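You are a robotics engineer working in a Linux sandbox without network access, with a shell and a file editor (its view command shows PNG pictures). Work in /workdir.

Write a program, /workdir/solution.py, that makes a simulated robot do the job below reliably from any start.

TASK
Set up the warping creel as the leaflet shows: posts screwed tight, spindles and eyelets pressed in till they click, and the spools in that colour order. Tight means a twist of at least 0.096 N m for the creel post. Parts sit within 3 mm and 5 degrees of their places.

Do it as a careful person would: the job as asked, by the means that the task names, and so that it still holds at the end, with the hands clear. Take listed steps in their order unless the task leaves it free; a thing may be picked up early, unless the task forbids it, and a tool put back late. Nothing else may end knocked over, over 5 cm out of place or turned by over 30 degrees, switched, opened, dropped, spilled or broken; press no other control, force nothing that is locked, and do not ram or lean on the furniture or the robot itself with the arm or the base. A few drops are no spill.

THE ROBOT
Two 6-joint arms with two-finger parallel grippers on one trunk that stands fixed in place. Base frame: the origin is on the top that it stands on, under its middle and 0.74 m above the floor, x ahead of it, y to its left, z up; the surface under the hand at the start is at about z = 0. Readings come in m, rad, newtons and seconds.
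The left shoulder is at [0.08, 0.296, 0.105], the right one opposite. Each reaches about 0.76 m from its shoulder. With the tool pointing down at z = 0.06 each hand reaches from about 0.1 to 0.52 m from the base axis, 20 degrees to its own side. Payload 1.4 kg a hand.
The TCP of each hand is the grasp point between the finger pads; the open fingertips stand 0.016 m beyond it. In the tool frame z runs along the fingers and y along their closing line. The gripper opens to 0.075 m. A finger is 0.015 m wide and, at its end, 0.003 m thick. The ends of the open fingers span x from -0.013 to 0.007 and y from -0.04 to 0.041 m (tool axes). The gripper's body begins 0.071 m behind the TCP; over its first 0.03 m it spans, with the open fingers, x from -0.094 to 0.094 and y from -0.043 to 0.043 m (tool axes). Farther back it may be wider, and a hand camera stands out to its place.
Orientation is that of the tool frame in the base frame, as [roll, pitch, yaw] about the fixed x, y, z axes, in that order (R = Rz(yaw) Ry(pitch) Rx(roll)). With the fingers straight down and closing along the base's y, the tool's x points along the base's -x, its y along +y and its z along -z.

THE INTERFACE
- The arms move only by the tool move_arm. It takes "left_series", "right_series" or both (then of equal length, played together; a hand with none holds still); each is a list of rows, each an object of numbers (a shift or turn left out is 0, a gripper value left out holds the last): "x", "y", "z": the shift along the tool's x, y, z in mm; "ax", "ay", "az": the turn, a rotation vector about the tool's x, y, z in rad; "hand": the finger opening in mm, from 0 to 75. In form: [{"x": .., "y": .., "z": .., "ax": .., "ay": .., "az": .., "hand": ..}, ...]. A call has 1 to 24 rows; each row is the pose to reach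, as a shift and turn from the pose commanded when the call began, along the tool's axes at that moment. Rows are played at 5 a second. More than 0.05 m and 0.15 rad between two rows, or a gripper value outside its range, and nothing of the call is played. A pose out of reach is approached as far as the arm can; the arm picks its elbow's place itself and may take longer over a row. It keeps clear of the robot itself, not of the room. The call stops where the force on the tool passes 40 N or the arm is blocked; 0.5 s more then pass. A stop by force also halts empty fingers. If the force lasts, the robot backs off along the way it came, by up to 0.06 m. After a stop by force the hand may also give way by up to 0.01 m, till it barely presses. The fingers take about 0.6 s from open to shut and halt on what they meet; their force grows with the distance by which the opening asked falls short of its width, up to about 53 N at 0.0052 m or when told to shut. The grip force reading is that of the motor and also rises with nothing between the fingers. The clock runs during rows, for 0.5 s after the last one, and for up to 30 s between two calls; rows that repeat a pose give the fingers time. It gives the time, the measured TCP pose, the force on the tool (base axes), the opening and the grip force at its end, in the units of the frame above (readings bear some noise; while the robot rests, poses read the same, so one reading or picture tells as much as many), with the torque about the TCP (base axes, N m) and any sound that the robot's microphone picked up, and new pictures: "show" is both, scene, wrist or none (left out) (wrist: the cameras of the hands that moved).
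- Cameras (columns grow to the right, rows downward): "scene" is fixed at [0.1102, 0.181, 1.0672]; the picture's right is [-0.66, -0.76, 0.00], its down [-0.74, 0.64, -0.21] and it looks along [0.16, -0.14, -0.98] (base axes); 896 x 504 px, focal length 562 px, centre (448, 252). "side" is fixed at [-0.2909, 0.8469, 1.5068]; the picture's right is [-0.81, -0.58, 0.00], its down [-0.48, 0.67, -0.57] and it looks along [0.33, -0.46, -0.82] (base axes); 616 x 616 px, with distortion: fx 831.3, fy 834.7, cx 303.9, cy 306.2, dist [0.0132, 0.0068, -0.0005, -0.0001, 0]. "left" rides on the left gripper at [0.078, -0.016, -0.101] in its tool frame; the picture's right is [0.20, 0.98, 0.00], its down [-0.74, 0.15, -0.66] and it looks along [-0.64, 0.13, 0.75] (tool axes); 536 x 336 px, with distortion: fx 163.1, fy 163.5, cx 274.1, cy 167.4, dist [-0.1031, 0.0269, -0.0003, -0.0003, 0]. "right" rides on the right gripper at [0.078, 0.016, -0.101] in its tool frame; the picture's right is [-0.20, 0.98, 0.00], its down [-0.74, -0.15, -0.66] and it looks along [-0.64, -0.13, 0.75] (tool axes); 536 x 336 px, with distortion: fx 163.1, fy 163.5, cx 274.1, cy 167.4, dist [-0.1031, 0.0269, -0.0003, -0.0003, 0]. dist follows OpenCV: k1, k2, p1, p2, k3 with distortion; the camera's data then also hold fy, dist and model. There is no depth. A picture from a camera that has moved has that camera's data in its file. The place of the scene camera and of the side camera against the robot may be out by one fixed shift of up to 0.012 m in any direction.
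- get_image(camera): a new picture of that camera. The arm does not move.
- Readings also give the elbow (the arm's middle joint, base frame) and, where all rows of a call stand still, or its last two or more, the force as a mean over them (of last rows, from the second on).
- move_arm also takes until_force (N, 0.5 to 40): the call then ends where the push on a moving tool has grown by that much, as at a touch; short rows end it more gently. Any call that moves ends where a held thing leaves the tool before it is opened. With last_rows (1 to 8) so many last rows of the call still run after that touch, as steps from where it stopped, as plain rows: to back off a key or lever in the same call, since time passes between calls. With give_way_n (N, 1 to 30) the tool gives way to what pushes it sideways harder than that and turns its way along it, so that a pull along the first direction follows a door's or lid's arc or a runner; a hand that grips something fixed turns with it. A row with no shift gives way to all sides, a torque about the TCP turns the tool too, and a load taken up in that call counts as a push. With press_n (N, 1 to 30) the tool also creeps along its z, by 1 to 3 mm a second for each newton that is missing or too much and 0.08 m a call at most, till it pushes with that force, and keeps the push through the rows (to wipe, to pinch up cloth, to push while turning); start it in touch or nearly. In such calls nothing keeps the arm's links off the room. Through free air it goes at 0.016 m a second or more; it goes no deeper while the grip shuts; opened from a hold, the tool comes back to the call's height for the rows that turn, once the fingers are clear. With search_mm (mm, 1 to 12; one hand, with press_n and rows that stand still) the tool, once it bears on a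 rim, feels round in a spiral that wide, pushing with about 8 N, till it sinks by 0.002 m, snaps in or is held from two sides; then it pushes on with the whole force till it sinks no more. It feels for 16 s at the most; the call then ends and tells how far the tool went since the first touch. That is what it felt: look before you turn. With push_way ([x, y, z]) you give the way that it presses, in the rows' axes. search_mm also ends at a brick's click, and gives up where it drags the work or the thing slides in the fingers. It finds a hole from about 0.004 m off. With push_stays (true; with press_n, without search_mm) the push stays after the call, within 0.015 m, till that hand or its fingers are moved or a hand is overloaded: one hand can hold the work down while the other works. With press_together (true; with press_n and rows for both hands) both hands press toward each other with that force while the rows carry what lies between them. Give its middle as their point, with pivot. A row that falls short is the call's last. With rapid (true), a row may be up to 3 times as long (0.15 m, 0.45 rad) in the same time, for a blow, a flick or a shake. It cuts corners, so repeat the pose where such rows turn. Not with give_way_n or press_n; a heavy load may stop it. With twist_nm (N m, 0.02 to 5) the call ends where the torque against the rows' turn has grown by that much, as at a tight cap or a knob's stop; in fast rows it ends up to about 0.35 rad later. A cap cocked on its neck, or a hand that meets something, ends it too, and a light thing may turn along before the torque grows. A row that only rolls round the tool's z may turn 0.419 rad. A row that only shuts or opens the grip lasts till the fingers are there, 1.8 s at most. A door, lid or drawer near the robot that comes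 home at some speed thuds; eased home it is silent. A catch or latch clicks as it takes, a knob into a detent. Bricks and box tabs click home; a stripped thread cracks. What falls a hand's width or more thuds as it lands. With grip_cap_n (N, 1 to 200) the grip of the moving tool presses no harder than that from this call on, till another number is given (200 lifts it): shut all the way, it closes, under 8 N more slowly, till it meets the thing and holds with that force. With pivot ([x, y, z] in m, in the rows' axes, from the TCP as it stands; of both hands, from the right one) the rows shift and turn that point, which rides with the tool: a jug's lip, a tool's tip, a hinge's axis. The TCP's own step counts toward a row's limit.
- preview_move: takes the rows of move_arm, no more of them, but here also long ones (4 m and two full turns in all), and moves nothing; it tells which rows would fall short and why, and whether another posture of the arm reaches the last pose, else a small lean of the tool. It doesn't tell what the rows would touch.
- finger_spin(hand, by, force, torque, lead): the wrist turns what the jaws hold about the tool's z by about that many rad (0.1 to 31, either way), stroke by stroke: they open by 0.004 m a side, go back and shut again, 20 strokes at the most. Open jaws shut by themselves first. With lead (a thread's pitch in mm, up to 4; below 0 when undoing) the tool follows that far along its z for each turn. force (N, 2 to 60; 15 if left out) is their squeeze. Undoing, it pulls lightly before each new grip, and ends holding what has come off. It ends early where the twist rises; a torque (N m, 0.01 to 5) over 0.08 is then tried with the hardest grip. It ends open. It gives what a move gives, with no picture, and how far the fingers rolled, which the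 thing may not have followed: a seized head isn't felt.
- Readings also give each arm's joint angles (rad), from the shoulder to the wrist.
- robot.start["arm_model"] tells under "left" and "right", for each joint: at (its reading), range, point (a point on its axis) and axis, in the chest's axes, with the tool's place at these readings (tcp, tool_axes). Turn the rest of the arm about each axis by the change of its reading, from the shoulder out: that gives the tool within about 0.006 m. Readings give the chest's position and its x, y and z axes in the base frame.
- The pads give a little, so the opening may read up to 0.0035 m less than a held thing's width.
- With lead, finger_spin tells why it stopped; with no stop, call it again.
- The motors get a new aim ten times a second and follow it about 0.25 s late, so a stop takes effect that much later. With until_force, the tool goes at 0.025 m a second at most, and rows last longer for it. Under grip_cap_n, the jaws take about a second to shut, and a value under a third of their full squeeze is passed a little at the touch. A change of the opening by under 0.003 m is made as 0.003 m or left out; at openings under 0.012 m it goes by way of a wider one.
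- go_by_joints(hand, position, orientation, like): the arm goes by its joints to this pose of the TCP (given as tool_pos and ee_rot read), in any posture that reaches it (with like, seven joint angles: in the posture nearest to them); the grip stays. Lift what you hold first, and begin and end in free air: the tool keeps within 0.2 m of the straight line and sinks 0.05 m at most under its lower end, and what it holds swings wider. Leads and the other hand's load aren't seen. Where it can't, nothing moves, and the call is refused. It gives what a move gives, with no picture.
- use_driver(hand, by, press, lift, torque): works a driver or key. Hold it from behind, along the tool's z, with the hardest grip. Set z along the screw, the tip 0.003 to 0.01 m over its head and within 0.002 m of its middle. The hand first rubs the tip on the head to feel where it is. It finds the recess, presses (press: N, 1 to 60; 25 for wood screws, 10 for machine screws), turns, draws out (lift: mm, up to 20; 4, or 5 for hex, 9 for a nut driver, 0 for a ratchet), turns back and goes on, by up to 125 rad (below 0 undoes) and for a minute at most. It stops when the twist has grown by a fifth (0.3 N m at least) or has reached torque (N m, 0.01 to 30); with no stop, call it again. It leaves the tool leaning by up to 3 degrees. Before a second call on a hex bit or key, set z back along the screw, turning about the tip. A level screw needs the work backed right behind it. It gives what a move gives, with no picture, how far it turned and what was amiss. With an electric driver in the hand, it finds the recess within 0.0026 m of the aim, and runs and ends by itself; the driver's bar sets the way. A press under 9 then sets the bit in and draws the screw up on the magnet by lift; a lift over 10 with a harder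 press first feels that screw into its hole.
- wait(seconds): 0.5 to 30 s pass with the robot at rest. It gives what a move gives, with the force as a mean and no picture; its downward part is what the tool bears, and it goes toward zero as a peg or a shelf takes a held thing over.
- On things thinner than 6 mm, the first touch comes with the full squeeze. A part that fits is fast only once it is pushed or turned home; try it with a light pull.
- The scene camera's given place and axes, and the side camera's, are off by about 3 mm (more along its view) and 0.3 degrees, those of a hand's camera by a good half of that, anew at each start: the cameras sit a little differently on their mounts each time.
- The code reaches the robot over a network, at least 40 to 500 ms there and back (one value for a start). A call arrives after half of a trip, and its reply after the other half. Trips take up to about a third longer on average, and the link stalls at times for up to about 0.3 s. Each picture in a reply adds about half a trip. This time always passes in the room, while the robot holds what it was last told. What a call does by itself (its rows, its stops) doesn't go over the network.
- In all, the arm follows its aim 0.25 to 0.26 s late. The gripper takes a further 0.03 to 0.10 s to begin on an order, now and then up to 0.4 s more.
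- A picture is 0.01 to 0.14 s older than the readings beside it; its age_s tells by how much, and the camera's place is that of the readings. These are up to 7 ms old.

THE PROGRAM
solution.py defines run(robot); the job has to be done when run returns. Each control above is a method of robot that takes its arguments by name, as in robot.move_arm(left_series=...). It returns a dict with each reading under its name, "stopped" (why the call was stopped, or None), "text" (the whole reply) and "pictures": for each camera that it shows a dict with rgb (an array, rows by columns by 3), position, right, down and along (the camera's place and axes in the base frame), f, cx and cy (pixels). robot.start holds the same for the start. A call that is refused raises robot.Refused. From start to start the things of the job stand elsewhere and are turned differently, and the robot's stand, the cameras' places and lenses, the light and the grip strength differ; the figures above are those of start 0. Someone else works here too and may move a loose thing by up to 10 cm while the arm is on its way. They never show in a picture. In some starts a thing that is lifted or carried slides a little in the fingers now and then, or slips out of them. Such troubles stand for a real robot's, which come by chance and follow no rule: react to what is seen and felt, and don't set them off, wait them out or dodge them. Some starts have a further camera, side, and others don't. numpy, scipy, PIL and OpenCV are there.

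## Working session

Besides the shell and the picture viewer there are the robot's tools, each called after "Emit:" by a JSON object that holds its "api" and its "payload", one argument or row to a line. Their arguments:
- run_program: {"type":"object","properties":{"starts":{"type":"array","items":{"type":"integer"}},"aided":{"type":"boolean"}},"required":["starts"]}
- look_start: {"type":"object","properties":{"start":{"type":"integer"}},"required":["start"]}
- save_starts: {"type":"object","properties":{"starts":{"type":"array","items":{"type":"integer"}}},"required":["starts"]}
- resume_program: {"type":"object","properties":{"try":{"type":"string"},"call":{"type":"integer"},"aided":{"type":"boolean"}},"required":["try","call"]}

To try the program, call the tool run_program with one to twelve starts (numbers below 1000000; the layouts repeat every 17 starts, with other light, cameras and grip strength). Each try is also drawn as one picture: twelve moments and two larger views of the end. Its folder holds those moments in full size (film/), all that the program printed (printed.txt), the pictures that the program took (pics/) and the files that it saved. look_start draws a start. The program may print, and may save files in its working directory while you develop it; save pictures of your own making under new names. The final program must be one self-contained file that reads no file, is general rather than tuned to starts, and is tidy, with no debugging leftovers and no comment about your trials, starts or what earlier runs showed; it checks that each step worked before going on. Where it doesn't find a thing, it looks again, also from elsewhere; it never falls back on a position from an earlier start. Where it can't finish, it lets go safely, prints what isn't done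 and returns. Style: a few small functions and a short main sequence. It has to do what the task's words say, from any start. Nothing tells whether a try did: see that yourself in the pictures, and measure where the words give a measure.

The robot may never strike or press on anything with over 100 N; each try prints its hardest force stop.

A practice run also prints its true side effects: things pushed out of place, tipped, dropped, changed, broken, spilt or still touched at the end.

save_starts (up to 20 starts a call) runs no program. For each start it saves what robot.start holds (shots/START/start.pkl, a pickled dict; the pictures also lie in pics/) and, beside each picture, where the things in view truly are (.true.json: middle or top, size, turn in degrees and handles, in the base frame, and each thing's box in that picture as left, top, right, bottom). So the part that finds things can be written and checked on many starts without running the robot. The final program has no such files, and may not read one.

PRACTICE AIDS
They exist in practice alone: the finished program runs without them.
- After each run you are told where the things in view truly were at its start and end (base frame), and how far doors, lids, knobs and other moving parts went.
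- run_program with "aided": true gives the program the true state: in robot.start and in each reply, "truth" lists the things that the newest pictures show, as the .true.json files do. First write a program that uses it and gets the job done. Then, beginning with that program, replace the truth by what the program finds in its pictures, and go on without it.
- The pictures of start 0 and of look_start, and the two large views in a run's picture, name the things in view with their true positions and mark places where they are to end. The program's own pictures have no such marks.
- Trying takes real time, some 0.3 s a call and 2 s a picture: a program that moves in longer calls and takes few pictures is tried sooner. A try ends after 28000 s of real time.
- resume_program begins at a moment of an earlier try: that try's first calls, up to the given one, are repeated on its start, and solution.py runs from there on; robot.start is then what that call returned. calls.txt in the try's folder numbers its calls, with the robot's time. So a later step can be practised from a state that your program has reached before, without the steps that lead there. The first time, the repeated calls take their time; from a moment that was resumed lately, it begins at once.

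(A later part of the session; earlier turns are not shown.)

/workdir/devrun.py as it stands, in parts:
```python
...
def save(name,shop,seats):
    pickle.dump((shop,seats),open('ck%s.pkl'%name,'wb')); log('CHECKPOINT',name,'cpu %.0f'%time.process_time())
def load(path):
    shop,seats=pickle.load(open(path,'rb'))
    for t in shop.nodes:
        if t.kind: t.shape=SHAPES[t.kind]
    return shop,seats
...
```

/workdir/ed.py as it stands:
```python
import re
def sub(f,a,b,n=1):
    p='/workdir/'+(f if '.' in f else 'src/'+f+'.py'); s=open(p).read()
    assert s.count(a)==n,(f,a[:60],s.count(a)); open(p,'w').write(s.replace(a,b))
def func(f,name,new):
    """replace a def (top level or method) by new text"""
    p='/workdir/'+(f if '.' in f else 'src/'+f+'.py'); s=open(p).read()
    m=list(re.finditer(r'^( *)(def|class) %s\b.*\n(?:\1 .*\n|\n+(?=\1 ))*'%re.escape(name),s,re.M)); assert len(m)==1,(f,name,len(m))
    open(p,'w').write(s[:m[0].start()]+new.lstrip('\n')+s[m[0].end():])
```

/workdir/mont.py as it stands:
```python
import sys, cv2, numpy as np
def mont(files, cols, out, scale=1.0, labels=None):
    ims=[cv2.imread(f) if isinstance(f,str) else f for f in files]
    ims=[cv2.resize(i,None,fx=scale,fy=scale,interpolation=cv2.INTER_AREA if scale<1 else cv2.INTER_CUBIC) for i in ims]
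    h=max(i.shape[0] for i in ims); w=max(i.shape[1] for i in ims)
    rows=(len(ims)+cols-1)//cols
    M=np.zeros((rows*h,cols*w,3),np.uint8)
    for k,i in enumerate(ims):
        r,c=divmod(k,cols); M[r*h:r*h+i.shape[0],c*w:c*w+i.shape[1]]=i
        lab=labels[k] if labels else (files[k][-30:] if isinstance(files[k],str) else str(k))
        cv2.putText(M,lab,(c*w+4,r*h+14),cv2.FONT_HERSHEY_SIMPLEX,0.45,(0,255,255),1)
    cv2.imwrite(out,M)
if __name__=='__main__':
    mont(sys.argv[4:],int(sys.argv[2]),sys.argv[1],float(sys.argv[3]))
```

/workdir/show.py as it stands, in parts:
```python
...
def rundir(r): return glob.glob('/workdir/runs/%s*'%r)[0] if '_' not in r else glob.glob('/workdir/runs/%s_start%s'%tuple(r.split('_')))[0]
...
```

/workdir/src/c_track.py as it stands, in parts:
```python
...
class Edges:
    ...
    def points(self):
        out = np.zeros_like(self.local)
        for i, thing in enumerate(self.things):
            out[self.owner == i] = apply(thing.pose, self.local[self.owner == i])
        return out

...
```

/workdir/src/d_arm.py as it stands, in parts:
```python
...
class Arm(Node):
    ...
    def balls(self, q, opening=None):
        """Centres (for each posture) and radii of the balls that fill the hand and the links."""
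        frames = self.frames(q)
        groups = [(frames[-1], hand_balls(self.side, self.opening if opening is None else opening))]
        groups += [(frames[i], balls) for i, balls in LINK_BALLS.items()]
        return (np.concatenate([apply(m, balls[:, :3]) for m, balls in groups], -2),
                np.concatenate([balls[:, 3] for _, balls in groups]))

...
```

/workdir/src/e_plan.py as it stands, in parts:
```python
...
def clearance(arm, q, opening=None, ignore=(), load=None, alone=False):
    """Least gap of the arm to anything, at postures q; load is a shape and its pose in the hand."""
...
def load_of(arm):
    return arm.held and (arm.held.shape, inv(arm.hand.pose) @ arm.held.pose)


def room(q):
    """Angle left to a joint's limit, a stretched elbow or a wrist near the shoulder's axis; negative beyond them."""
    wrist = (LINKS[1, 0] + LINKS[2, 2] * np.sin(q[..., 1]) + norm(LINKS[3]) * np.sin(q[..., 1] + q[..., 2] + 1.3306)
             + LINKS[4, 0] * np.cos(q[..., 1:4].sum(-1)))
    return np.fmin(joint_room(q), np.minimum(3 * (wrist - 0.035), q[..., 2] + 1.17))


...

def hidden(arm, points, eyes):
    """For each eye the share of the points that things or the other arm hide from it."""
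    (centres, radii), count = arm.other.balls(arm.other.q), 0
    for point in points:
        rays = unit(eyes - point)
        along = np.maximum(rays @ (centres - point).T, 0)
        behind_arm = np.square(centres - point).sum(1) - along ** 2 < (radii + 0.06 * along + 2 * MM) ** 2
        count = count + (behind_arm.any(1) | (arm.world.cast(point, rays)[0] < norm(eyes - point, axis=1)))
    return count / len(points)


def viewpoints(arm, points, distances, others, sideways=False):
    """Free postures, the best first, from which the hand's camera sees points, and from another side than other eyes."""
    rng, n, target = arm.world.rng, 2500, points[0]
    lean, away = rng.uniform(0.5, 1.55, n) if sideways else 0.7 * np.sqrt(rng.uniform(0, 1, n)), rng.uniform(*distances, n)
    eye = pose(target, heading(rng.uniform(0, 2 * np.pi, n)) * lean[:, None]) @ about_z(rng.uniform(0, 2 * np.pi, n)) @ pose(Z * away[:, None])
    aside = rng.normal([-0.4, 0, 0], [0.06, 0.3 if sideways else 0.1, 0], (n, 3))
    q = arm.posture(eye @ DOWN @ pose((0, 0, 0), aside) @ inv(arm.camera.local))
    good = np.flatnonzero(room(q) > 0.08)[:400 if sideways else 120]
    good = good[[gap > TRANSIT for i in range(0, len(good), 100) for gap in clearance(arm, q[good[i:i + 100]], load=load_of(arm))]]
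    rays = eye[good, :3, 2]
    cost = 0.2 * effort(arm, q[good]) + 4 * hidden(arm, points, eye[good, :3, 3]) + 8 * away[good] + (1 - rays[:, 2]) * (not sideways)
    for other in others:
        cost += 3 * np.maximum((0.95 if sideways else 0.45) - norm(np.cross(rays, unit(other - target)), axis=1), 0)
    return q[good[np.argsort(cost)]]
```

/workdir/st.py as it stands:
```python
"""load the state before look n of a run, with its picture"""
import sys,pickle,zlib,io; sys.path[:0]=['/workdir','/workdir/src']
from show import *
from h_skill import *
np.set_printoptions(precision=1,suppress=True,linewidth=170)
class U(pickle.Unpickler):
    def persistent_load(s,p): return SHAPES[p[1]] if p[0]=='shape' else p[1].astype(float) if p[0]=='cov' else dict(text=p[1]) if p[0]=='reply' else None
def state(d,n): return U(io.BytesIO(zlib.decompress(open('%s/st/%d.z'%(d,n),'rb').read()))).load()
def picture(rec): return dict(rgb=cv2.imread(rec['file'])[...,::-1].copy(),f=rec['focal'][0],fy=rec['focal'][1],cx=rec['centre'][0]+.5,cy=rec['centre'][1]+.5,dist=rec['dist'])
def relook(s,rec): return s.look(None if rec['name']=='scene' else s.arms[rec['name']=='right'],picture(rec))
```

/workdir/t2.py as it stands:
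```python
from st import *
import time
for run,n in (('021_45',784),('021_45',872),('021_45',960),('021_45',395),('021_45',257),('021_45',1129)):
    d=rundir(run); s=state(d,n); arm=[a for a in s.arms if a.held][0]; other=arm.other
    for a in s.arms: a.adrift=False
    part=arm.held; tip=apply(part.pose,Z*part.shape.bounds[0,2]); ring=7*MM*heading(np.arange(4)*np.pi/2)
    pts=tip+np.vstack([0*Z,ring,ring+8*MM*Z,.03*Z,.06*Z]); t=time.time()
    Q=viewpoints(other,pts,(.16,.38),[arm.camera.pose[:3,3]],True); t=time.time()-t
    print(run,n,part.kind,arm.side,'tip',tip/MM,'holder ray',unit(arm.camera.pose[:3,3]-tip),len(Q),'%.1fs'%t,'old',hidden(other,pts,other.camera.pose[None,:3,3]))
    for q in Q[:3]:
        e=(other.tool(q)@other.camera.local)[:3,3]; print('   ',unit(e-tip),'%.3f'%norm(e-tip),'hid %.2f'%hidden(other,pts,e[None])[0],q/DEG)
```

```bash
cd /workdir; export OMP_NUM_THREADS=1; ls shots; cat > t3.py <<'E'
import glob,json,collections
S=collections.defaultdict(list)
for f in glob.glob('shots/*/pics/*scene*.true.json'):
    T=json.load(open(f)); T=T if isinstance(T,list) else T.get('things',T)
    for t in T: S[t['name']].append((t.get('size'),t.get('centre',t.get('top'))))
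for k,v in S.items(): print(k,len(v),v[0],max(x[0][2] for x in v if x[0]))
E
python t3.py; python - <<'E'
import cv2,glob
from mont import mont
fs=[glob.glob('/workdir/shots/%d/pics/*scene*.png'%i) for i in (0,2,5,8,10,12)]
ims=[cv2.imread([g for g in f if 'true' not in g][0]) for f in fs]
mont(ims,2,'/workdir/v/m.png')
E
```

```text
0
1
10
11
12
13
14
15
16
2
4
5
6
7
8
9
warp spool 64 ([0.046, 0.046, 0.072], [0.42, -0.308, 0.044]) 0.072
guide rail 16 ([0.312, 0.03, 0.02], [0.357, 0.426, 0.018]) 0.02
creel spindle 64 ([0.028, 0.028, 0.11], [0.178, 0.269, 0.017]) 0.11
creel post 32 ([0.02, 0.02, 0.172], [0.402, 0.29, 0.104]) 0.172
guide eyelet 64 ([0.019, 0.019, 0.026], [0.31, -0.362, 0.018]) 0.026
spool board 2 ([0.22, 0.28, 0.026], [0.337, -0.26, 0.013]) 0.026
creel base 2 ([0.32, 0.12, 0.034], [0.337, 0.3, 0.017]) 0.034
spindle board 3 ([0.22, 0.33, 0.028], [0.357, 0.36, 0.014]) 0.028Traceback (most recent call last):
  File "/workdir/t3.py", line 6, in <module>
    for k,v in S.items(): print(k,len(v),v[0],max(x[0][2] for x in v if x[0]))
                                              ~~~^^^^^^^^^^^^^^^^^^^^^^^^^^^^
ValueError: max() iterable argument is empty
```

View /workdir/v/m.png

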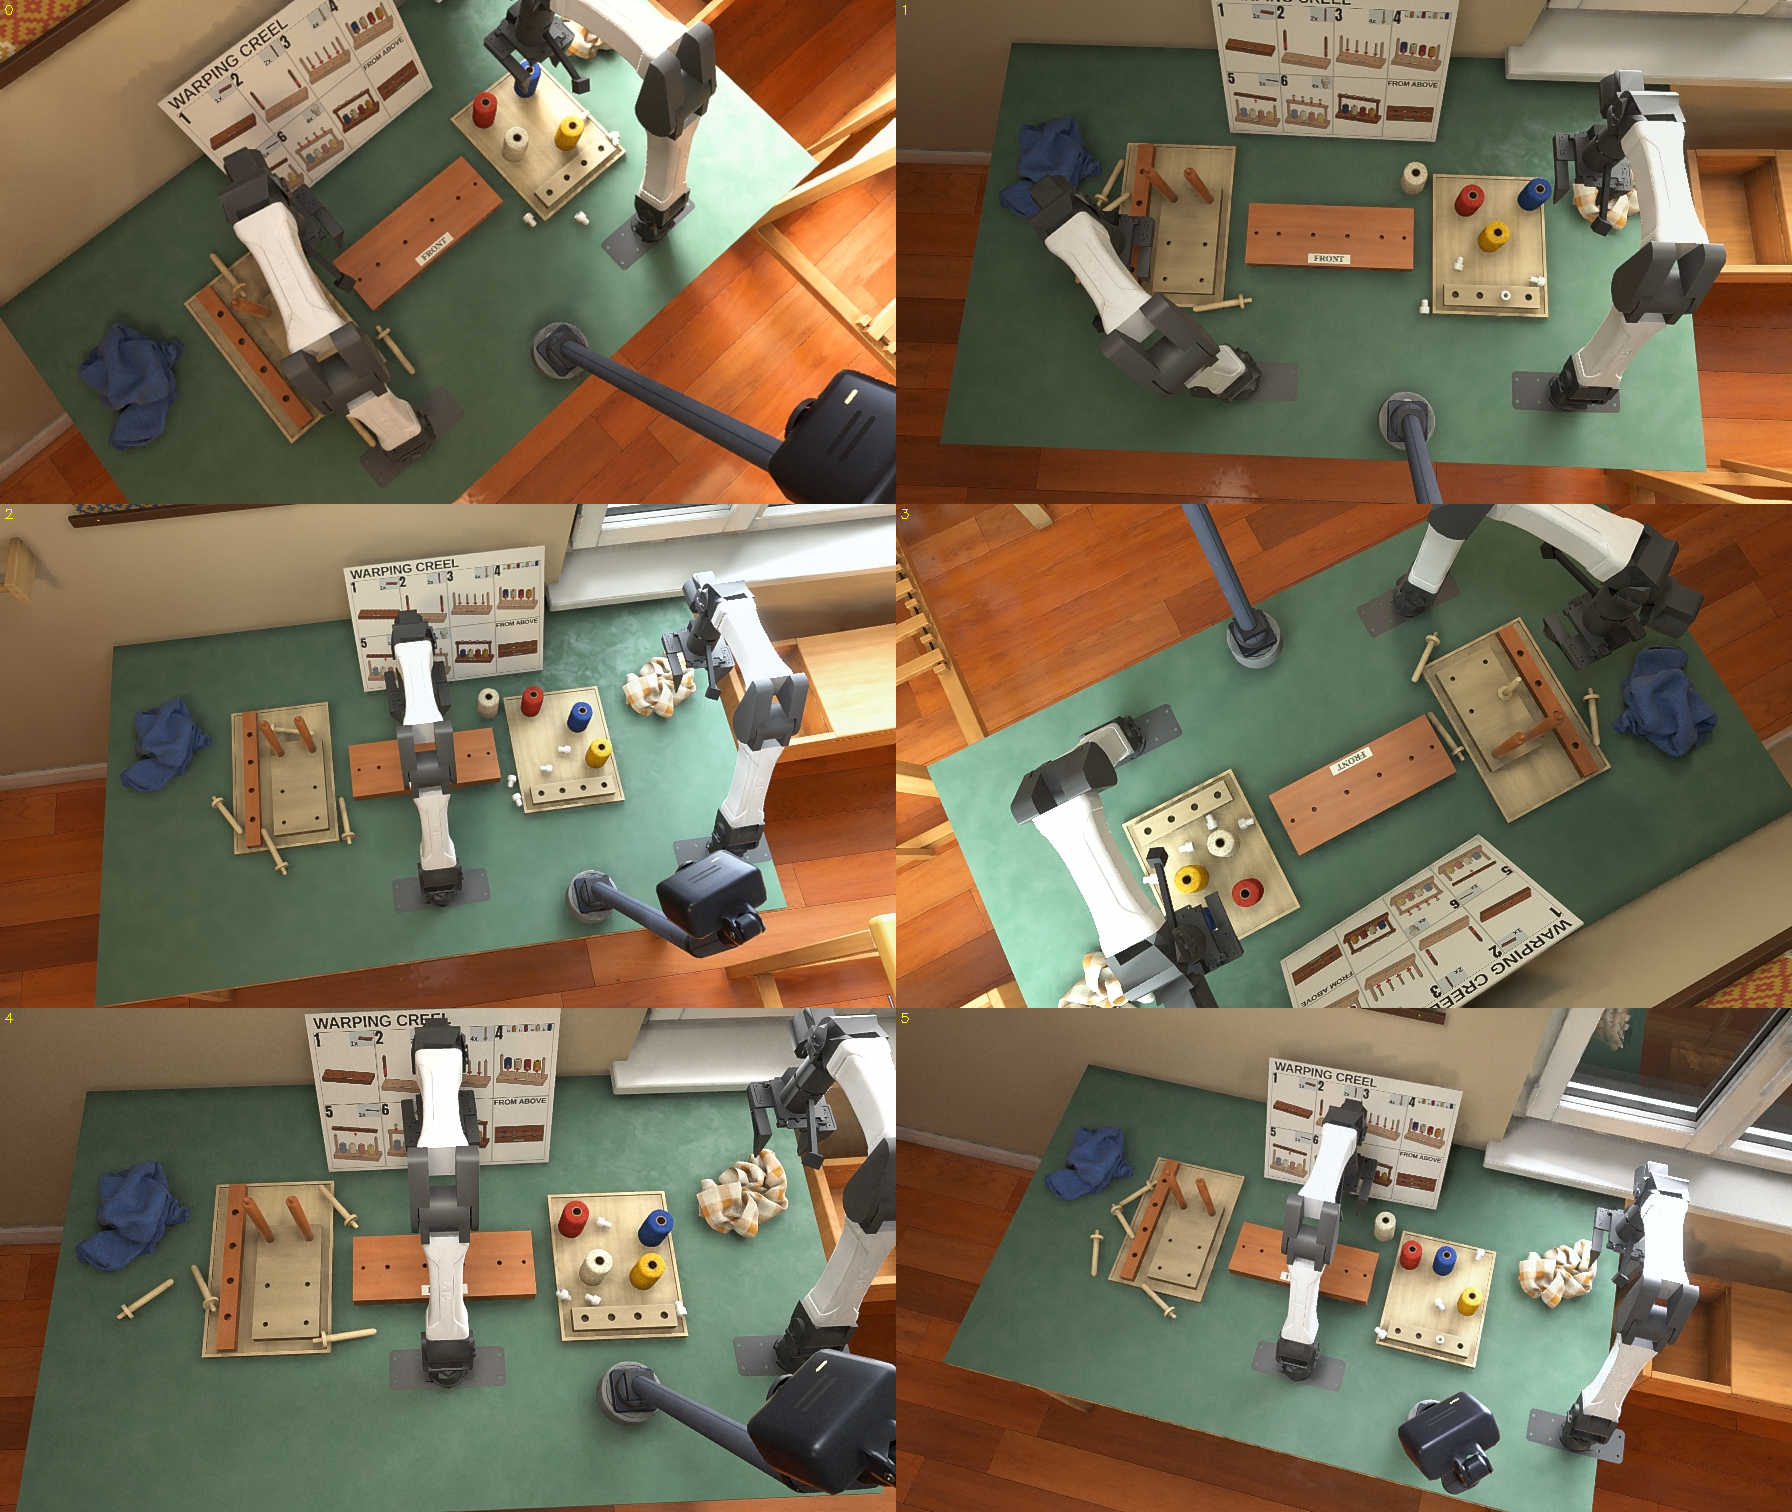

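```bash
cd /workdir; export OMP_NUM_THREADS=1; cat > p1.py <<'E'
from ed import *
sub('e_plan',"rng, n, target = arm.world.rng, 2500, points[0]","rng, n, target = arm.world.rng, 9000 if sideways else 1500, points[0]")
sub('e_plan',"""    good = np.flatnonzero(room(q) > 0.08)[:400 if sideways else 120]
    good = good[[gap > TRANSIT for i in range(0, len(good), 100) for gap in clearance(arm, q[good[i:i + 100]], load=load_of(arm))]]
""","""    good = np.flatnonzero(room(q) > 0.08)[:n // 12]
    good = good[[free for i in range(0, len(good), 100) for free in aloft(arm, q[good[i:i + 100]])]]
""")
sub('e_plan',"def hidden(arm, points, eyes):",'''def aloft(arm, q):
    """Which postures keep the arm well clear of what is known, and above small things that aren't."""
    centres, radii = arm.balls(q)
    return (clearance(arm, q, load=load_of(arm)) > TRANSIT) & ((centres[..., 2] - radii).min(1) > 0.06)


def hidden(arm, points, eyes):''')
E
PYTHONPATH=. python p1.py; python t2.py; python - <<'E'
from st import *
s=state(rundir('021_45'),395); a=s.arms[1]
print(len(viewpoints(a,[np.array([.3,1.3,0])],[.2,.2],[])),len(viewpoints(a,[np.array([.3,-.1,0.02])],[.17,.17],[])))
E
cat solution.py; free -m; df -h . | tail -1
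```

```text
021_45 784 eyelet left tip [366.5 230.4 224.2] holder ray [-0.9  0.  -0.5] 242 0.2s old [0.8]
    [ 0.1 -1.   0. ] 0.245 hid 0.36 [ 40.6  18.5 -17.7  39.4 -52.4 -55.3]
    [ 0.  -1.   0.1] 0.208 hid 0.45 [ 40.2  44.1 -59.4  55.  -51.3 -10.3]
    [ 0.4 -0.9  0. ] 0.239 hid 0.36 [ 37.3  14.6   4.   -8.7 -55.1 -53. ]
021_45 872 eyelet left tip [365.9 229.6 223.7] holder ray [-0.9 -0.5 -0.2] 131 0.2s old [0.9]
    [ 0.4 -0.9  0. ] 0.209 hid 0.36 [ 43.6  16.1  13.5 -42.4 -28.9 -40. ]
    [ 0.4 -0.9  0.1] 0.235 hid 0.36 [ 40.1  20.8 -15.9  38.3 -53.8 -95.2]
    [ 0.1 -1.   0.1] 0.252 hid 0.36 [ 45.7   2.9   6.7  20.5 -40.1 -69.7]
021_45 960 eyelet right tip [366.9 230.5 229.7] holder ray [-0.9  0.1 -0.5] 12 0.2s old [0.8]
    [-0.6  0.8  0.1] 0.207 hid 0.55 [35.6 -7.3  0.6 81.4 68.6 62.2]
    [-0.3  0.8  0.5] 0.245 hid 0.73 [ 21.4 -12.2 -15.5  67.9  42.   66.9]
    [-0.3  0.7  0.7] 0.211 hid 0.82 [  47.9  -25.4   30.2   67.8   52.9 -108. ]
021_45 395 spindle left tip [346.6  53.   54.5] holder ray [-0.3  0.   1. ] 65 0.3s old [1.]
    [ 0.4 -0.8  0.4] 0.280 hid 0.36 [  20.8   12.6    1.3   61.8  -50.5 -105.6]
    [ 0.5 -0.8  0.4] 0.298 hid 0.36 [ 14.6   9.5  12.9  15.4 -60.2 -68.4]
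    [-0.5 -0.7  0.5] 0.298 hid 0.27 [ 17.  -14.7  39.5  29.3 -41.4  29.5]
021_45 257 spindle left tip [345.6 243.   59.3] holder ray [-0.8 -0.6  0.2] 27 0.2s old [0.3]
    [ 0.5 -0.8  0.4] 0.246 hid 0.18 [ 44.8  32.9 -12.2   3.2 -27.3 -48. ]
    [ 0.4 -0.9  0.3] 0.269 hid 0.18 [ 39.   47.4 -44.7  57.6 -51.3 -63. ]
    [ 0.3 -0.9  0.4] 0.289 hid 0.18 [ 43.4  38.1 -37.6  55.8 -34.7 -62.1]
021_45 1129 eyelet left tip [394.1 200.2 224.1] holder ray [-0.2  0.   1. ] 46 0.2s old [0.7]
    [ 0.1 -1.   0.1] 0.244 hid 0.36 [ 36.2  18.5 -14.5  17.5 -17.2 -20.2]
    [ 0.3 -0.9  0. ] 0.277 hid 0.36 [ 29.   14.5  -4.4  25.3 -61.6 -78.9]
    [-0.1 -1.   0.1] 0.303 hid 0.36 [ 20.4  37.7 -25.4  47.8 -77.6  32.1]
0 0
import sys; sys.path[:0]=['/workdir']; import devrun
def run(robot): devrun.job(robot)
               total        used        free      shared  buff/cache   available
Mem:            3984         404        3462          13         344        3580
Swap:              0           0           0
/dev/vda        252G  4.1G   78G   6% /
```

```bash
cd /workdir; export OMP_NUM_THREADS=1; sed -i 's/radii).min(1) > 0.06)/radii).min(1) > 0.045)/' src/e_plan.py; python - <<'E'
from st import *
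s=state(rundir('021_45'),245); a=s.arms[1]
print(len(viewpoints(a,[np.array([.3,-.2,0.03])],[.17,.17],[])),len(viewpoints(a,[np.array([.2,-.1,0.03])],[.17,.17],[])))
E
```

```text
41 55
```

Emit:
{"api": "run_program", "payload": {
  "starts": [51,52,53,55,56,57,58,59],
  "aided": true
}}

```text
start 51: the program ran to its end; ended at 1490 s after 667 calls; force stops 0; side effects: none; picture: runs/022_start51/film.png
truly, at the start (base frame, m): warp spool middle [0.43, -0.31, 0.044], turned 59.0 degrees; warp spool middle [0.343, -0.199, 0.044], turned 158.0 degrees; warp spool middle [0.435, -0.202, 0.044], turned -52.0 degrees; warp spool middle [0.293, -0.294, 0.044], turned -45.0 degrees; guide rail middle [0.357, 0.426, 0.018], turned 0.0 degrees; creel spindle middle [0.152, 0.308, 0.011], turned 86.0 degrees; creel spindle middle [0.508, 0.374, 0.019], turned -67.0 degrees; creel spindle middle [0.198, 0.225, 0.011], turned -96.0 degrees; creel spindle middle [0.148, 0.362, 0.011], turned 86.0 degrees; creel post middle [0.402, 0.29, 0.104], turned -90.0 degrees; creel post middle [0.402, 0.36, 0.104], turned -90.0 degrees; guide eyelet middle [0.217, -0.13, 0.01], turned 179.0 degrees; guide eyelet middle [0.306, -0.354, 0.018], turned 89.0 degrees; guide eyelet middle [0.229, -0.366, 0.022], turned 147.0 degrees; guide eyelet middle [0.153, -0.209, 0.009], turned 77.0 degrees; spool board middle [0.337, -0.26, 0.013], turned -90.0 degrees
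truly, at the end (base frame, m): warp spool middle [0.43, -0.31, 0.044], turned 59.0 degrees; warp spool middle [0.343, -0.199, 0.044], turned 158.0 degrees; warp spool middle [0.435, -0.202, 0.044], turned -52.0 degrees; warp spool middle [0.293, -0.294, 0.044], turned -45.0 degrees; guide rail middle [0.358, 0.426, 0.018], turned 0.0 degrees; creel spindle middle [0.14, 0.313, 0.011], turned 81.0 degrees; creel spindle middle [0.338, 0.149, 0.072], turned -130.0 degrees; creel spindle middle [0.337, 0.083, 0.072], turned 121.0 degrees; creel spindle middle [0.337, 0.017, 0.072], turned -36.0 degrees; creel post middle [0.338, 0.192, 0.109], turned -68.0 degrees; creel post middle [0.335, -0.092, 0.109], turned 175.0 degrees; guide eyelet middle [0.217, -0.13, 0.01], turned 179.0 degrees; guide eyelet middle [0.306, -0.354, 0.018], turned 89.0 degrees; guide eyelet middle [0.229, -0.366, 0.022], turned 147.0 degrees; guide eyelet middle [0.153, -0.209, 0.009], turned 77.0 degrees; spindle board middle [0.357, 0.36, 0.014], turned -90.0 degrees
FAILED the spindle cannot be grasped

start 52: the program ran to its end; ended at 2362 s after 1135 calls; force stops 0; side effects: none; picture: runs/022_start52/film.png
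truly, at the start (base frame, m): warp spool middle [0.343, -0.179, 0.044], turned 102.0 degrees; warp spool middle [0.293, -0.036, 0.044], turned 129.0 degrees; warp spool middle [0.418, 0.044, 0.036], turned -88.0 degrees; warp spool middle [0.267, -0.155, 0.044], turned -90.0 degrees; guide rail middle [0.307, 0.576, 0.018], turned 0.0 degrees; creel spindle middle [0.401, 0.505, 0.019], turned -44.0 degrees; creel spindle middle [0.095, 0.441, 0.011], turned 98.0 degrees; creel spindle middle [0.308, 0.641, 0.016], turned 54.0 degrees; creel spindle middle [0.43, 0.35, 0.011], turned -58.0 degrees; creel post middle [0.352, 0.44, 0.104], turned -90.0 degrees; creel post middle [0.352, 0.51, 0.104], turned -90.0 degrees; guide eyelet middle [0.215, -0.042, 0.018], turned 70.0 degrees; guide eyelet middle [0.182, -0.087, 0.025], turned -90.0 degrees; guide eyelet middle [0.218, -0.082, 0.018], turned -156.0 degrees; guide eyelet middle [0.177, -0.011, 0.02], turned -34.0 degrees; towel middle [0.411, -0.362, 0.02], its own corners [[0.465, -0.448, 0.001], [0.46, -0.35, 0.001], [0.372, -0.295, 0.001], [0.344, -0.366, 0.001]], 17% lying open
truly, at the end (base frame, m): warp spool middle [0.291, 0.299, 0.075], turned -148.0 degrees; warp spool middle [0.29, 0.234, 0.075], turned 54.0 degrees; warp spool middle [0.29, 0.167, 0.075], turned -99.0 degrees; warp spool middle [0.288, 0.101, 0.075], turned -82.0 degrees; guide rail middle [0.29, 0.201, 0.193], turned -91.0 degrees; creel spindle middle [0.288, 0.102, 0.072], turned 178.0 degrees; creel spindle middle [0.291, 0.234, 0.072], turned -116.0 degrees; creel spindle middle [0.289, 0.168, 0.072], turned -174.0 degrees; creel spindle middle [0.292, 0.3, 0.072], turned 106.0 degrees; creel post middle [0.287, 0.059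, 0.109], turned -158.0 degrees; creel post middle [0.292, 0.343, 0.109], turned -95.0 degrees; guide eyelet middle [0.292, 0.3, 0.202], turned -121.0 degrees; guide eyelet middle [0.182, -0.087, 0.025], turned -90.0 degrees; guide eyelet middle [0.395, 0.223, 0.009], turned -72.0 degrees; guide eyelet middle [0.176, -0.011, 0.02], turned -35.0 degrees; spindle board middle [0.307, 0.51, 0.014], turned -90.0 degrees
FAILED the eyelet cannot be grasped

start 53: the program ran to its end; ended at 2437 s after 1194 calls; force stops 0; side effects: cr eye is still touched; picture: runs/022_start53/film.png
truly, at the start (base frame, m): warp spool middle [0.429, -0.241, 0.044], turned 36.0 degrees; warp spool middle [0.456, -0.009, 0.036], turned 11.0 degrees; warp spool middle [0.412, -0.115, 0.044], turned -90.0 degrees; warp spool middle [0.342, -0.16, 0.044], turned -71.0 degrees; guide rail middle [0.357, 0.526, 0.018], turned 0.0 degrees; creel spindle middle [0.286, 0.63, 0.011], turned -119.0 degrees; creel spindle middle [0.199, 0.349, 0.018], turned -142.0 degrees; creel spindle middle [0.377, 0.592, 0.016], turned 22.0 degrees; creel spindle middle [0.435, 0.595, 0.011], turned 71.0 degrees; creel post middle [0.402, 0.39, 0.104], turned -90.0 degrees; creel post middle [0.402, 0.46, 0.104], turned -90.0 degrees; guide eyelet middle [0.209, -0.035, 0.01], turned -1.0 degrees; guide eyelet middle [0.293, -0.1, 0.018], turned -21.0 degrees; guide eyelet middle [0.232, -0.183, 0.025], turned -90.0 degrees; guide eyelet middle [0.265, -0.249, 0.018], turned 73.0 degrees; spindle board middle [0.357, 0.46, 0.014], turned -90.0 degrees
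truly, at the end (base frame, m): warp spool middle [0.341, 0.25, 0.075], turned -87.0 degrees; warp spool middle [0.34, 0.184, 0.075], turned 22.0 degrees; warp spool middle [0.339, 0.118, 0.075], turned -31.0 degrees; warp spool middle [0.339, 0.051, 0.075], turned -70.0 degrees; guide rail middle [0.339, 0.151, 0.193], turned -91.0 degrees; creel spindle middle [0.339, 0.117, 0.072], turned -151.0 degrees; creel spindle middle [0.34, 0.249, 0.072], turned -163.0 degrees; creel spindle middle [0.339, 0.183, 0.072], turned 61.0 degrees; creel spindle middle [0.338, 0.051, 0.072], turned 115.0 degrees; creel post middle [0.341, 0.292, 0.109], turned -133.0 degrees; creel post middle [0.338, 0.008, 0.109], turned 131.0 degrees; guide eyelet middle [0.234, 0.029, 0.01], turned -125.0 degrees; guide eyelet middle [0.339, 0.184, 0.202], turned 179.0 degrees; guide eyelet middle [0.154, 0.457, 0.295], turned 91.0 degrees; guide eyelet middle [0.34, 0.25, 0.202], turned -148.0 degrees; spindle board middle [0.357, 0.46, 0.014], turned -90.0 degrees
FAILED there is no way to put the eyelet down
A hand is not free, as there is no way to put the eyelet down.

start 55: the program ran to its end; ended at 44 s after 15 calls; force stops 0; side effects: none; picture: runs/022_start55/film.png
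truly, at the start (base frame, m): warp spool middle [0.365, -0.194, 0.044], turned -86.0 degrees; warp spool middle [0.277, -0.078, 0.044], turned -19.0 degrees; warp spool middle [0.378, -0.106, 0.044], turned 17.0 degrees; warp spool middle [0.269, -0.237, 0.044], turned 79.0 degrees; guide rail middle [0.307, 0.526, 0.018], turned 0.0 degrees; creel spindle middle [0.267, 0.581, 0.017], turned 72.0 degrees; creel spindle middle [0.429, 0.456, 0.02], turned -45.0 degrees; creel spindle middle [0.156, 0.407, 0.02], turned 34.0 degrees; creel spindle middle [0.262, 0.46, 0.067], turned -90.0 degrees; creel post middle [0.352, 0.39, 0.104], turned -90.0 degrees; creel post middle [0.352, 0.46, 0.104], turned -90.0 degrees; guide eyelet middle [0.347, -0.224, 0.017], turned 105.0 degrees; guide eyelet middle [0.322, -0.217, 0.017], turned -5.0 degrees; guide eyelet middle [0.247, -0.175, 0.018], turned -114.0 degrees; guide eyelet middle [0.294, -0.151, 0.018], turned 174.0 degrees; towel middle [0.411, -0.412, 0.02], its own corners [[0.465, -0.498, 0.001], [0.46, -0.4, 0.001], [0.372, -0.345, 0.001], [0.344, -0.416, 0.001]], 17% lying open
truly, at the end (base frame, m): warp spool middle [0.365, -0.194, 0.044], turned -86.0 degrees; warp spool middle [0.277, -0.078, 0.044], turned -19.0 degrees; warp spool middle [0.378, -0.106, 0.044], turned 17.0 degrees; warp spool middle [0.269, -0.237, 0.044], turned 79.0 degrees; guide rail middle [0.307, 0.526, 0.018], turned 0.0 degrees; creel spindle middle [0.267, 0.581, 0.017], turned 72.0 degrees; creel spindle middle [0.429, 0.456, 0.02], turned -45.0 degrees; creel spindle middle [0.156, 0.407, 0.02], turned 34.0 degrees; creel spindle middle [0.262, 0.46, 0.067], turned -90.0 degrees; creel post middle [0.352, 0.39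, 0.104], turned -90.0 degrees; creel post middle [0.352, 0.46, 0.104], turned -90.0 degrees; guide eyelet middle [0.347, -0.224, 0.017], turned 105.0 degrees; guide eyelet middle [0.322, -0.217, 0.017], turned -5.0 degrees; guide eyelet middle [0.247, -0.175, 0.018], turned -114.0 degrees; guide eyelet middle [0.294, -0.151, 0.018], turned 174.0 degrees; spindle board middle [0.307, 0.46, 0.014], turned -90.0 degrees
FAILED the base's label is not to be seen

start 56: the program ran to its end; ended at 2847 s after 1392 calls; force stops 0; side effects: none; picture: runs/022_start56/film.png
truly, at the start (base frame, m): warp spool middle [0.389, -0.055, 0.044], turned 18.0 degrees; warp spool middle [0.454, 0.14, 0.036], turned -70.0 degrees; warp spool middle [0.442, 0.043, 0.044], turned 124.0 degrees; warp spool middle [0.299, -0.077, 0.044], turned 76.0 degrees; guide rail middle [0.357, 0.676, 0.018], turned 0.0 degrees; creel spindle middle [0.185, 0.636, 0.017], turned 113.0 degrees; creel spindle middle [0.458, 0.589, 0.019], turned -37.0 degrees; creel spindle middle [0.28, 0.732, 0.017], turned 123.0 degrees; creel spindle middle [0.234, 0.483, 0.011], turned -59.0 degrees; creel post middle [0.402, 0.54, 0.104], turned -90.0 degrees; creel post middle [0.402, 0.61, 0.104], turned -90.0 degrees; guide eyelet middle [0.229, 0.11, 0.01], turned -166.0 degrees; guide eyelet middle [0.272, 0.117, 0.01], turned 159.0 degrees; guide eyelet middle [0.289, 0.037, 0.018], turned 79.0 degrees; guide eyelet middle [0.328, -0.012, 0.018], turned 76.0 degrees; creel base middle [0.337, 0.3, 0.017], turned -90.0 degrees
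truly, at the end (base frame, m): warp spool middle [0.337, 0.399, 0.075], turned -146.0 degrees; warp spool middle [0.337, 0.333, 0.075], turned -24.0 degrees; warp spool middle [0.338, 0.266, 0.075], turned 81.0 degrees; warp spool middle [0.339, 0.202, 0.075], turned 54.0 degrees; guide rail middle [0.338, 0.301, 0.193], turned -90.0 degrees; creel spindle middle [0.338, 0.399, 0.072], turned 92.0 degrees; creel spindle middle [0.339, 0.267, 0.072], turned -150.0 degrees; creel spindle middle [0.338, 0.333, 0.072], turned -140.0 degrees; creel spindle middle [0.339, 0.201, 0.072], turned -122.0 degrees; creel post middle [0.338, 0.442, 0.109], turned -95.0 degrees; creel post middle [0.339, 0.158, 0.109], turned -138.0 degrees; guide eyelet middle [0.338, 0.4, 0.202], turned -99.0 degrees; guide eyelet middle [0.315, 0.182, 0.043], turned 48.0 degrees; guide eyelet middle [0.338, 0.268, 0.202], turned -151.0 degrees; guide eyelet middle [0.338, 0.334, 0.202], turned -168.0 degrees; creel base middle [0.338, 0.3, 0.017], turned -90.0 degrees
FAILED the eyelet cannot be grasped

start 57: the program ran to its end; ended at 2087 s after 983 calls; force stops 0; side effects: none; picture: runs/022_start57/film.png
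truly, at the start (base frame, m): warp spool middle [0.401, 0.001, 0.044], turned -87.0 degrees; warp spool middle [0.464, 0.229, 0.036], turned 173.0 degrees; warp spool middle [0.313, 0.113, 0.044], turned -124.0 degrees; warp spool middle [0.324, 0.015, 0.044], turned -70.0 degrees; guide rail middle [0.357, 0.726, 0.018], turned 0.0 degrees; creel spindle middle [0.209, 0.531, 0.011], turned -105.0 degrees; creel spindle middle [0.466, 0.611, 0.019], turned 132.0 degrees; creel spindle middle [0.436, 0.54, 0.017], turned -59.0 degrees; creel spindle middle [0.179, 0.662, 0.016], turned 150.0 degrees; creel post middle [0.402, 0.59, 0.104], turned -90.0 degrees; creel post middle [0.402, 0.66, 0.104], turned -90.0 degrees; guide eyelet middle [0.208, 0.147, 0.022], turned 148.0 degrees; guide eyelet middle [0.326, -0.043, 0.018], turned -42.0 degrees; guide eyelet middle [0.221, -0.031, 0.025], turned -57.0 degrees; guide eyelet middle [0.254, 0.035, 0.018], turned 154.0 degrees; creel base middle [0.337, 0.35, 0.017], turned -90.0 degrees
truly, at the end (base frame, m): warp spool middle [0.337, 0.448, 0.075], turned -56.0 degrees; warp spool middle [0.338, 0.384, 0.075], turned -19.0 degrees; warp spool middle [0.339, 0.318, 0.075], turned -10.0 degrees; warp spool middle [0.339, 0.251, 0.075], turned -85.0 degrees; guide rail middle [0.339, 0.35, 0.193], turned 90.0 degrees; creel spindle middle [0.338, 0.449, 0.072], turned -71.0 degrees; creel spindle middle [0.339, 0.251, 0.072], turned -78.0 degrees; creel spindle middle [0.338, 0.383, 0.072], turned -101.0 degrees; creel spindle middle [0.339, 0.317, 0.072], turned 62.0 degrees; creel post middle [0.338, 0.492, 0.109], turned -103.0 degrees; creel post middle [0.34, 0.208, 0.109], turned -139.0 degrees;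 guide eyelet middle [0.338, 0.449, 0.202], turned -145.0 degrees; guide eyelet middle [0.34, 0.251, 0.202], turned -101.0 degrees; guide eyelet middle [0.339, 0.317, 0.202], turned 108.0 degrees; guide eyelet middle [0.339, 0.383, 0.202], turned -118.0 degrees; creel base middle [0.339, 0.35, 0.017], turned -90.0 degrees

start 58: the program ran to its end; ended at 1992 s after 798 calls; force stops 0; side effects: none; picture: runs/022_start58/film.png
truly, at the start (base frame, m): warp spool middle [0.373, -0.139, 0.044], turned 20.0 degrees; warp spool middle [0.317, -0.061, 0.044], turned -101.0 degrees; warp spool middle [0.395, -0.032, 0.044], turned -116.0 degrees; warp spool middle [0.267, -0.155, 0.044], turned -90.0 degrees; guide rail middle [0.307, 0.576, 0.018], turned 0.0 degrees; creel spindle middle [0.4, 0.53, 0.019], turned 144.0 degrees; creel spindle middle [0.271, 0.375, 0.011], turned -88.0 degrees; creel spindle middle [0.394, 0.445, 0.021], turned 128.0 degrees; creel spindle middle [0.328, 0.636, 0.016], turned 77.0 degrees; creel post middle [0.352, 0.44, 0.104], turned -90.0 degrees; creel post middle [0.352, 0.51, 0.104], turned -90.0 degrees; guide eyelet middle [0.22, -0.141, 0.018], turned -42.0 degrees; guide eyelet middle [0.245, -0.05, 0.018], turned 8.0 degrees; guide eyelet middle [0.238, -0.208, 0.018], turned 105.0 degrees; guide eyelet middle [0.343, -0.2, 0.017], turned 74.0 degrees; towel middle [0.411, -0.362, 0.02], its own corners [[0.465, -0.448, 0.001], [0.46, -0.35, 0.001], [0.372, -0.295, 0.001], [0.344, -0.366, 0.001]], 17% lying open
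truly, at the end (base frame, m): warp spool middle [0.292, 0.299, 0.075], turned 105.0 degrees; warp spool middle [0.293, 0.232, 0.075], turned -101.0 degrees; warp spool middle [0.295, 0.165, 0.075], turned -164.0 degrees; warp spool middle [0.295, 0.1, 0.075], turned -123.0 degrees; guide rail middle [0.293, 0.199, 0.193], turned 91.0 degrees; creel spindle middle [0.296, 0.1, 0.072], turned -163.0 degrees; creel spindle middle [0.292, 0.298, 0.072], turned -40.0 degrees; creel spindle middle [0.294, 0.166, 0.072], turned -160.0 degrees; creel spindle middle [0.293, 0.232, 0.072], turned -156.0 degrees; creel post middle [0.291, 0.341, 0.109], turned -140.0 degrees; creel post middle [0.297, 0.057, 0.109], turned 171.0 degrees; guide eyelet middle [0.11, 0.1, 0.009], turned -58.0 degrees; guide eyelet middle [0.246, -0.048, 0.018], turned 65.0 degrees; guide eyelet middle [0.239, -0.208, 0.018], turned 95.0 degrees; guide eyelet middle [0.343, -0.2, 0.017], turned 74.0 degrees; spindle board middle [0.307, 0.51, 0.014], turned -90.0 degrees
FAILED catching classes that do not inherit from BaseException is not allowed

start 59: the program ran to its end; ended at 2042 s after 867 calls; force stops 1, the hardest at 40 N; side effects: none; picture: runs/022_start59/film.png
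truly, at the start (base frame, m): warp spool middle [0.42, -0.308, 0.044], turned -177.0 degrees; warp spool middle [0.317, -0.215, 0.044], turned -90.0 degrees; warp spool middle [0.412, -0.215, 0.044], turned -90.0 degrees; warp spool middle [0.346, -0.291, 0.044], turned 156.0 degrees; guide rail middle [0.357, 0.426, 0.018], turned 0.0 degrees; creel spindle middle [0.178, 0.269, 0.017], turned -139.0 degrees; creel spindle middle [0.426, 0.489, 0.016], turned 63.0 degrees; creel spindle middle [0.329, 0.23, 0.011], turned -81.0 degrees; creel spindle middle [0.312, 0.36, 0.067], turned -90.0 degrees; creel post middle [0.402, 0.29, 0.104], turned -90.0 degrees; creel post middle [0.402, 0.36, 0.104], turned -90.0 degrees; guide eyelet middle [0.31, -0.362, 0.018], turned 147.0 degrees; guide eyelet middle [0.269, -0.223, 0.018], turned -95.0 degrees; guide eyelet middle [0.289, -0.283, 0.017], turned -13.0 degrees; guide eyelet middle [0.3, -0.168, 0.017], turned -10.0 degrees; spool board middle [0.337, -0.26, 0.013], turned -90.0 degrees
truly, at the end (base frame, m): warp spool middle [0.339, 0.15, 0.075], turned -98.0 degrees; warp spool middle [0.337, 0.082, 0.075], turned 19.0 degrees; warp spool middle [0.336, 0.017, 0.075], turned -10.0 degrees; warp spool middle [0.336, -0.05, 0.075], turned 131.0 degrees; guide rail middle [0.338, 0.05, 0.193], turned -91.0 degrees; creel spindle middle [0.34, 0.149, 0.072], turned 67.0 degrees; creel spindle middle [0.338, 0.083, 0.072], turned 57.0 degrees; creel spindle middle [0.336, -0.049, 0.072], turned 42.0 degrees; creel spindle middle [0.337, 0.017, 0.072], turned 46.0 degrees; creel post middle [0.34, 0.192, 0.109], turned -114.0 degrees; creel post middle [0.335, -0.092, 0.109], turned 124.0 degrees; guide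 eyelet middle [0.336, -0.049, 0.202], turned -98.0 degrees; guide eyelet middle [0.339, 0.083, 0.202], turned -78.0 degrees; guide eyelet middle [0.338, 0.017, 0.202], turned -170.0 degrees; guide eyelet middle [0.34, 0.149, 0.202], turned 168.0 degrees; spindle board middle [0.357, 0.36, 0.014], turned -90.0 degrees
```

```bash
cd /workdir; export OMP_NUM_THREADS=1; for s in 51 52 53 55 56 57 58 59; do echo == $s; grep -E 'SNAG|!!|CHECKPOINT (s|1|5|9|10|1[1-4]) ' runs/022_start$s/log.txt | grep -v 'heard: snap' | sed -E 's/ +/ /g; s/CHECKPOINT/CK/; s/ cpu [0-9]+//' | cut -c1-110 | tr '\n' ';'; echo; done; tail -25 runs/022_start58/log.txt | cut -c1-160
```

```text
== 51
 18 49 CK s; 245 596 CK 1; 255 622 !! ["left hand out of reach, approached as far as the arm can: row 4 (row 4: the arm would meet the r; 255 622 SNAG the hand stopped short of the spindle; 333 769 SNAG the fingers missed the spindle; 418 935 SNAG the fingers do not get round the spindle; 424 953 !! ["left hand out of reach, approached as far as the arm can: row 23 (row 23: the arm would meet the; 424 953 SNAG there is no way to the spindle; 514 1133 SNAG the spindle cannot be grasped; 526 1160 SNAG the fingers missed the spindle; 597 1322 SNAG no spindle can be made out; 633 1404 SNAG the spindle cannot be grasped; 662 1474 SNAG the spindle cannot be grasped; 666 1483 SNAG the spindle cannot be grasped;
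== 52
 16 44 CK s; 227 573 CK 1; 381 876 SNAG the fingers missed the spindle; 392 900 SNAG the fingers missed the spindle; 409 938 SNAG the fingers missed the spindle; 422 970 SNAG the fingers missed the spindle; 434 997 SNAG the fingers missed the spindle; 494 1111 CK 5; 633 1381 CK 9; 673 1444 CK 10; 798 1696 SNAG the eyelet does not go in; 813 1730 SNAG the eyelet cannot be grasped; 817 1745 SNAG the eyelet cannot be grasped; 927 1939 SNAG the eyelet does not go in;1012 2113 CK 11;1019 2130 SNAG things have moved;1025 2144 SNAG the eyelet cannot be grasped;1029 2158 SNAG the eyelet cannot be grasped;1116 2304 SNAG the eyelet does not go in;1130 2337 SNAG the eyelet cannot be grasped;1134 2349 SNAG the eyelet cannot be grasped;
== 53
 21 58 CK s; 254 612 CK 1; 469 1024 CK 5; 483 1057 !! ['stopped in row 9 (right hand): the held thing left the tool; the commanded pose is now the meas; 489 1066 SNAG the blue is not to be seen in the hand; 503 1100 SNAG the blue cannot be grasped; 657 1417 CK 9; 700 1484 CK 10; 718 1537 SNAG the fingers missed the eyelet; 730 1568 SNAG things have moved; 843 1775 SNAG the eyelet does not go in; 923 1936 CK 11; 935 1976 SNAG the fingers missed the eyelet;1023 2126 SNAG the eyelet does not go in;1099 2268 CK 12;1191 2426 SNAG the eyelet does not go in;1193 2433 SNAG there is no way to put the eyelet down;1193 2433 SNAG there is no way to put the eyelet down;1193 2433 SNAG there is no way to put the eyelet down;1193 2433 SNAG there is no way to put the eyelet down;1193 2433 SNAG there is no way to put the eyelet down;
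== 55

== 56
 21 61 CK s; 230 626 CK 1; 261 694 !! ['stopped in row 18 (left hand): the held thing left the tool; the commanded pose is now the measu; 269 714 SNAG the spindle met something; 464 1103 CK 5; 604 1413 CK 9; 644 1480 CK 10; 756 1703 SNAG the eyelet does not go in; 853 1878 SNAG the eyelet does not go in; 947 2035 SNAG the eyelet does not go in;1057 2246 CK 11;1144 2397 SNAG the eyelet does not go in;1199 2508 CK 12;1271 2636 CK 13;1331 2738 SNAG the eyelet did not click;1346 2756 SNAG the eyelet did not click;1361 2776 SNAG the eyelet did not click;1370 2787 !! ['heard: thud'];1376 2794 SNAG the eyelet did not click;1378 2798 SNAG the eyelet is not within reach;1390 2831 SNAG the eyelet cannot be grasped;
== 57
 26 83 CK s; 227 587 CK 1; 429 977 SNAG things have moved; 511 1115 CK 5; 644 1387 CK 9; 683 1450 CK 10; 728 1560 SNAG the eyelet cannot be grasped; 782 1657 CK 11; 809 1744 !! ['left hand out of reach, approached as far as the arm can: row 7 (row 7: the arm would meet the ; 862 1843 CK 12; 908 1925 CK 13; 982 2084 CK 14;
== 58
 15 44 CK s; 220 649 CK 1; 469 1235 CK 5; 650 1637 CK 9; 665 1682 !! ['stopped in row 5 (left hand): the held thing left the tool; the commanded pose is now the measu; 672 1697 SNAG the rail is not to be seen in the hand; 739 1839 CK 10; 780 1942 !! ['right hand out of reach, approached as far as the arm can: row 2 (row 2: the arm would meet the; 780 1942 SNAG the eyelet met something;
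== 59
 20 51 CK s; 244 658 CK 1; 372 949 !! ['stopped in row 7 (left hand): the force on the tool passed its limit at 40 N (the readings are f; 372 949 SNAG the hand stopped short of the spindle; 430 1086 SNAG there is no way to the seat of the spindle; 482 1209 CK 5; 615 1519 CK 9; 657 1604 CK 10; 715 1736 CK 11; 783 1866 CK 12; 826 1957 CK 13; 866 2036 CK 14;
  File "/workdir/devrun.py", line 68, in job
    if not seat.done and i not in skip: mount(shop,seat); save(i,shop,seats)
                                        ~~~~~^^^^^^^^^^^
  File "/workdir/runs/022_start58/src/h_skill.py", line 303, in mount
    free_hands(shop)
    ~~~~~~~~~~^^^^^^
  File "/workdir/runs/022_start58/src/h_skill.py", line 295, in free_hands
    arm.move(stand_off(arm, arm.hand.pose, arm.opening), 7 * MM)
    ~~~~~~~~^^^^^^^^^^^^^^^^^^^^^^^^^^^^^^^^^^^^^^^^^^^^^^^^^^^^
  File "/workdir/runs/022_start58/src/d_arm.py", line 172, in move
    return bool((joint_room(postures) > 0).all()) and self.play(postures)
                                                      ~~~~~~~~~^^^^^^^^^^
  File "/workdir/runs/022_start58/src/d_arm.py", line 158, in play
    return self.steer(aims + aims[-1:] * rest, opening, **options)
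           ~~~~~~~~~~^^^^^^^^^^^^^^^^^^^^^^^^^^^^^^^^^^^^^^^^^^^^^
  File "/workdir/runs/022_start58/src/d_arm.py", line 163, in steer
    self.take_aim()
    ~~~~~~~~~~~~~^^
  File "/workdir/runs/022_start58/src/d_arm.py", line 135, in take_aim
    except self.robot.Refused:
        return
TypeError: catching classes that do not inherit from BaseException is not allowed

 782 1944 CHECKPOINT x cpu 220
 798 1992 end cpu 228
```

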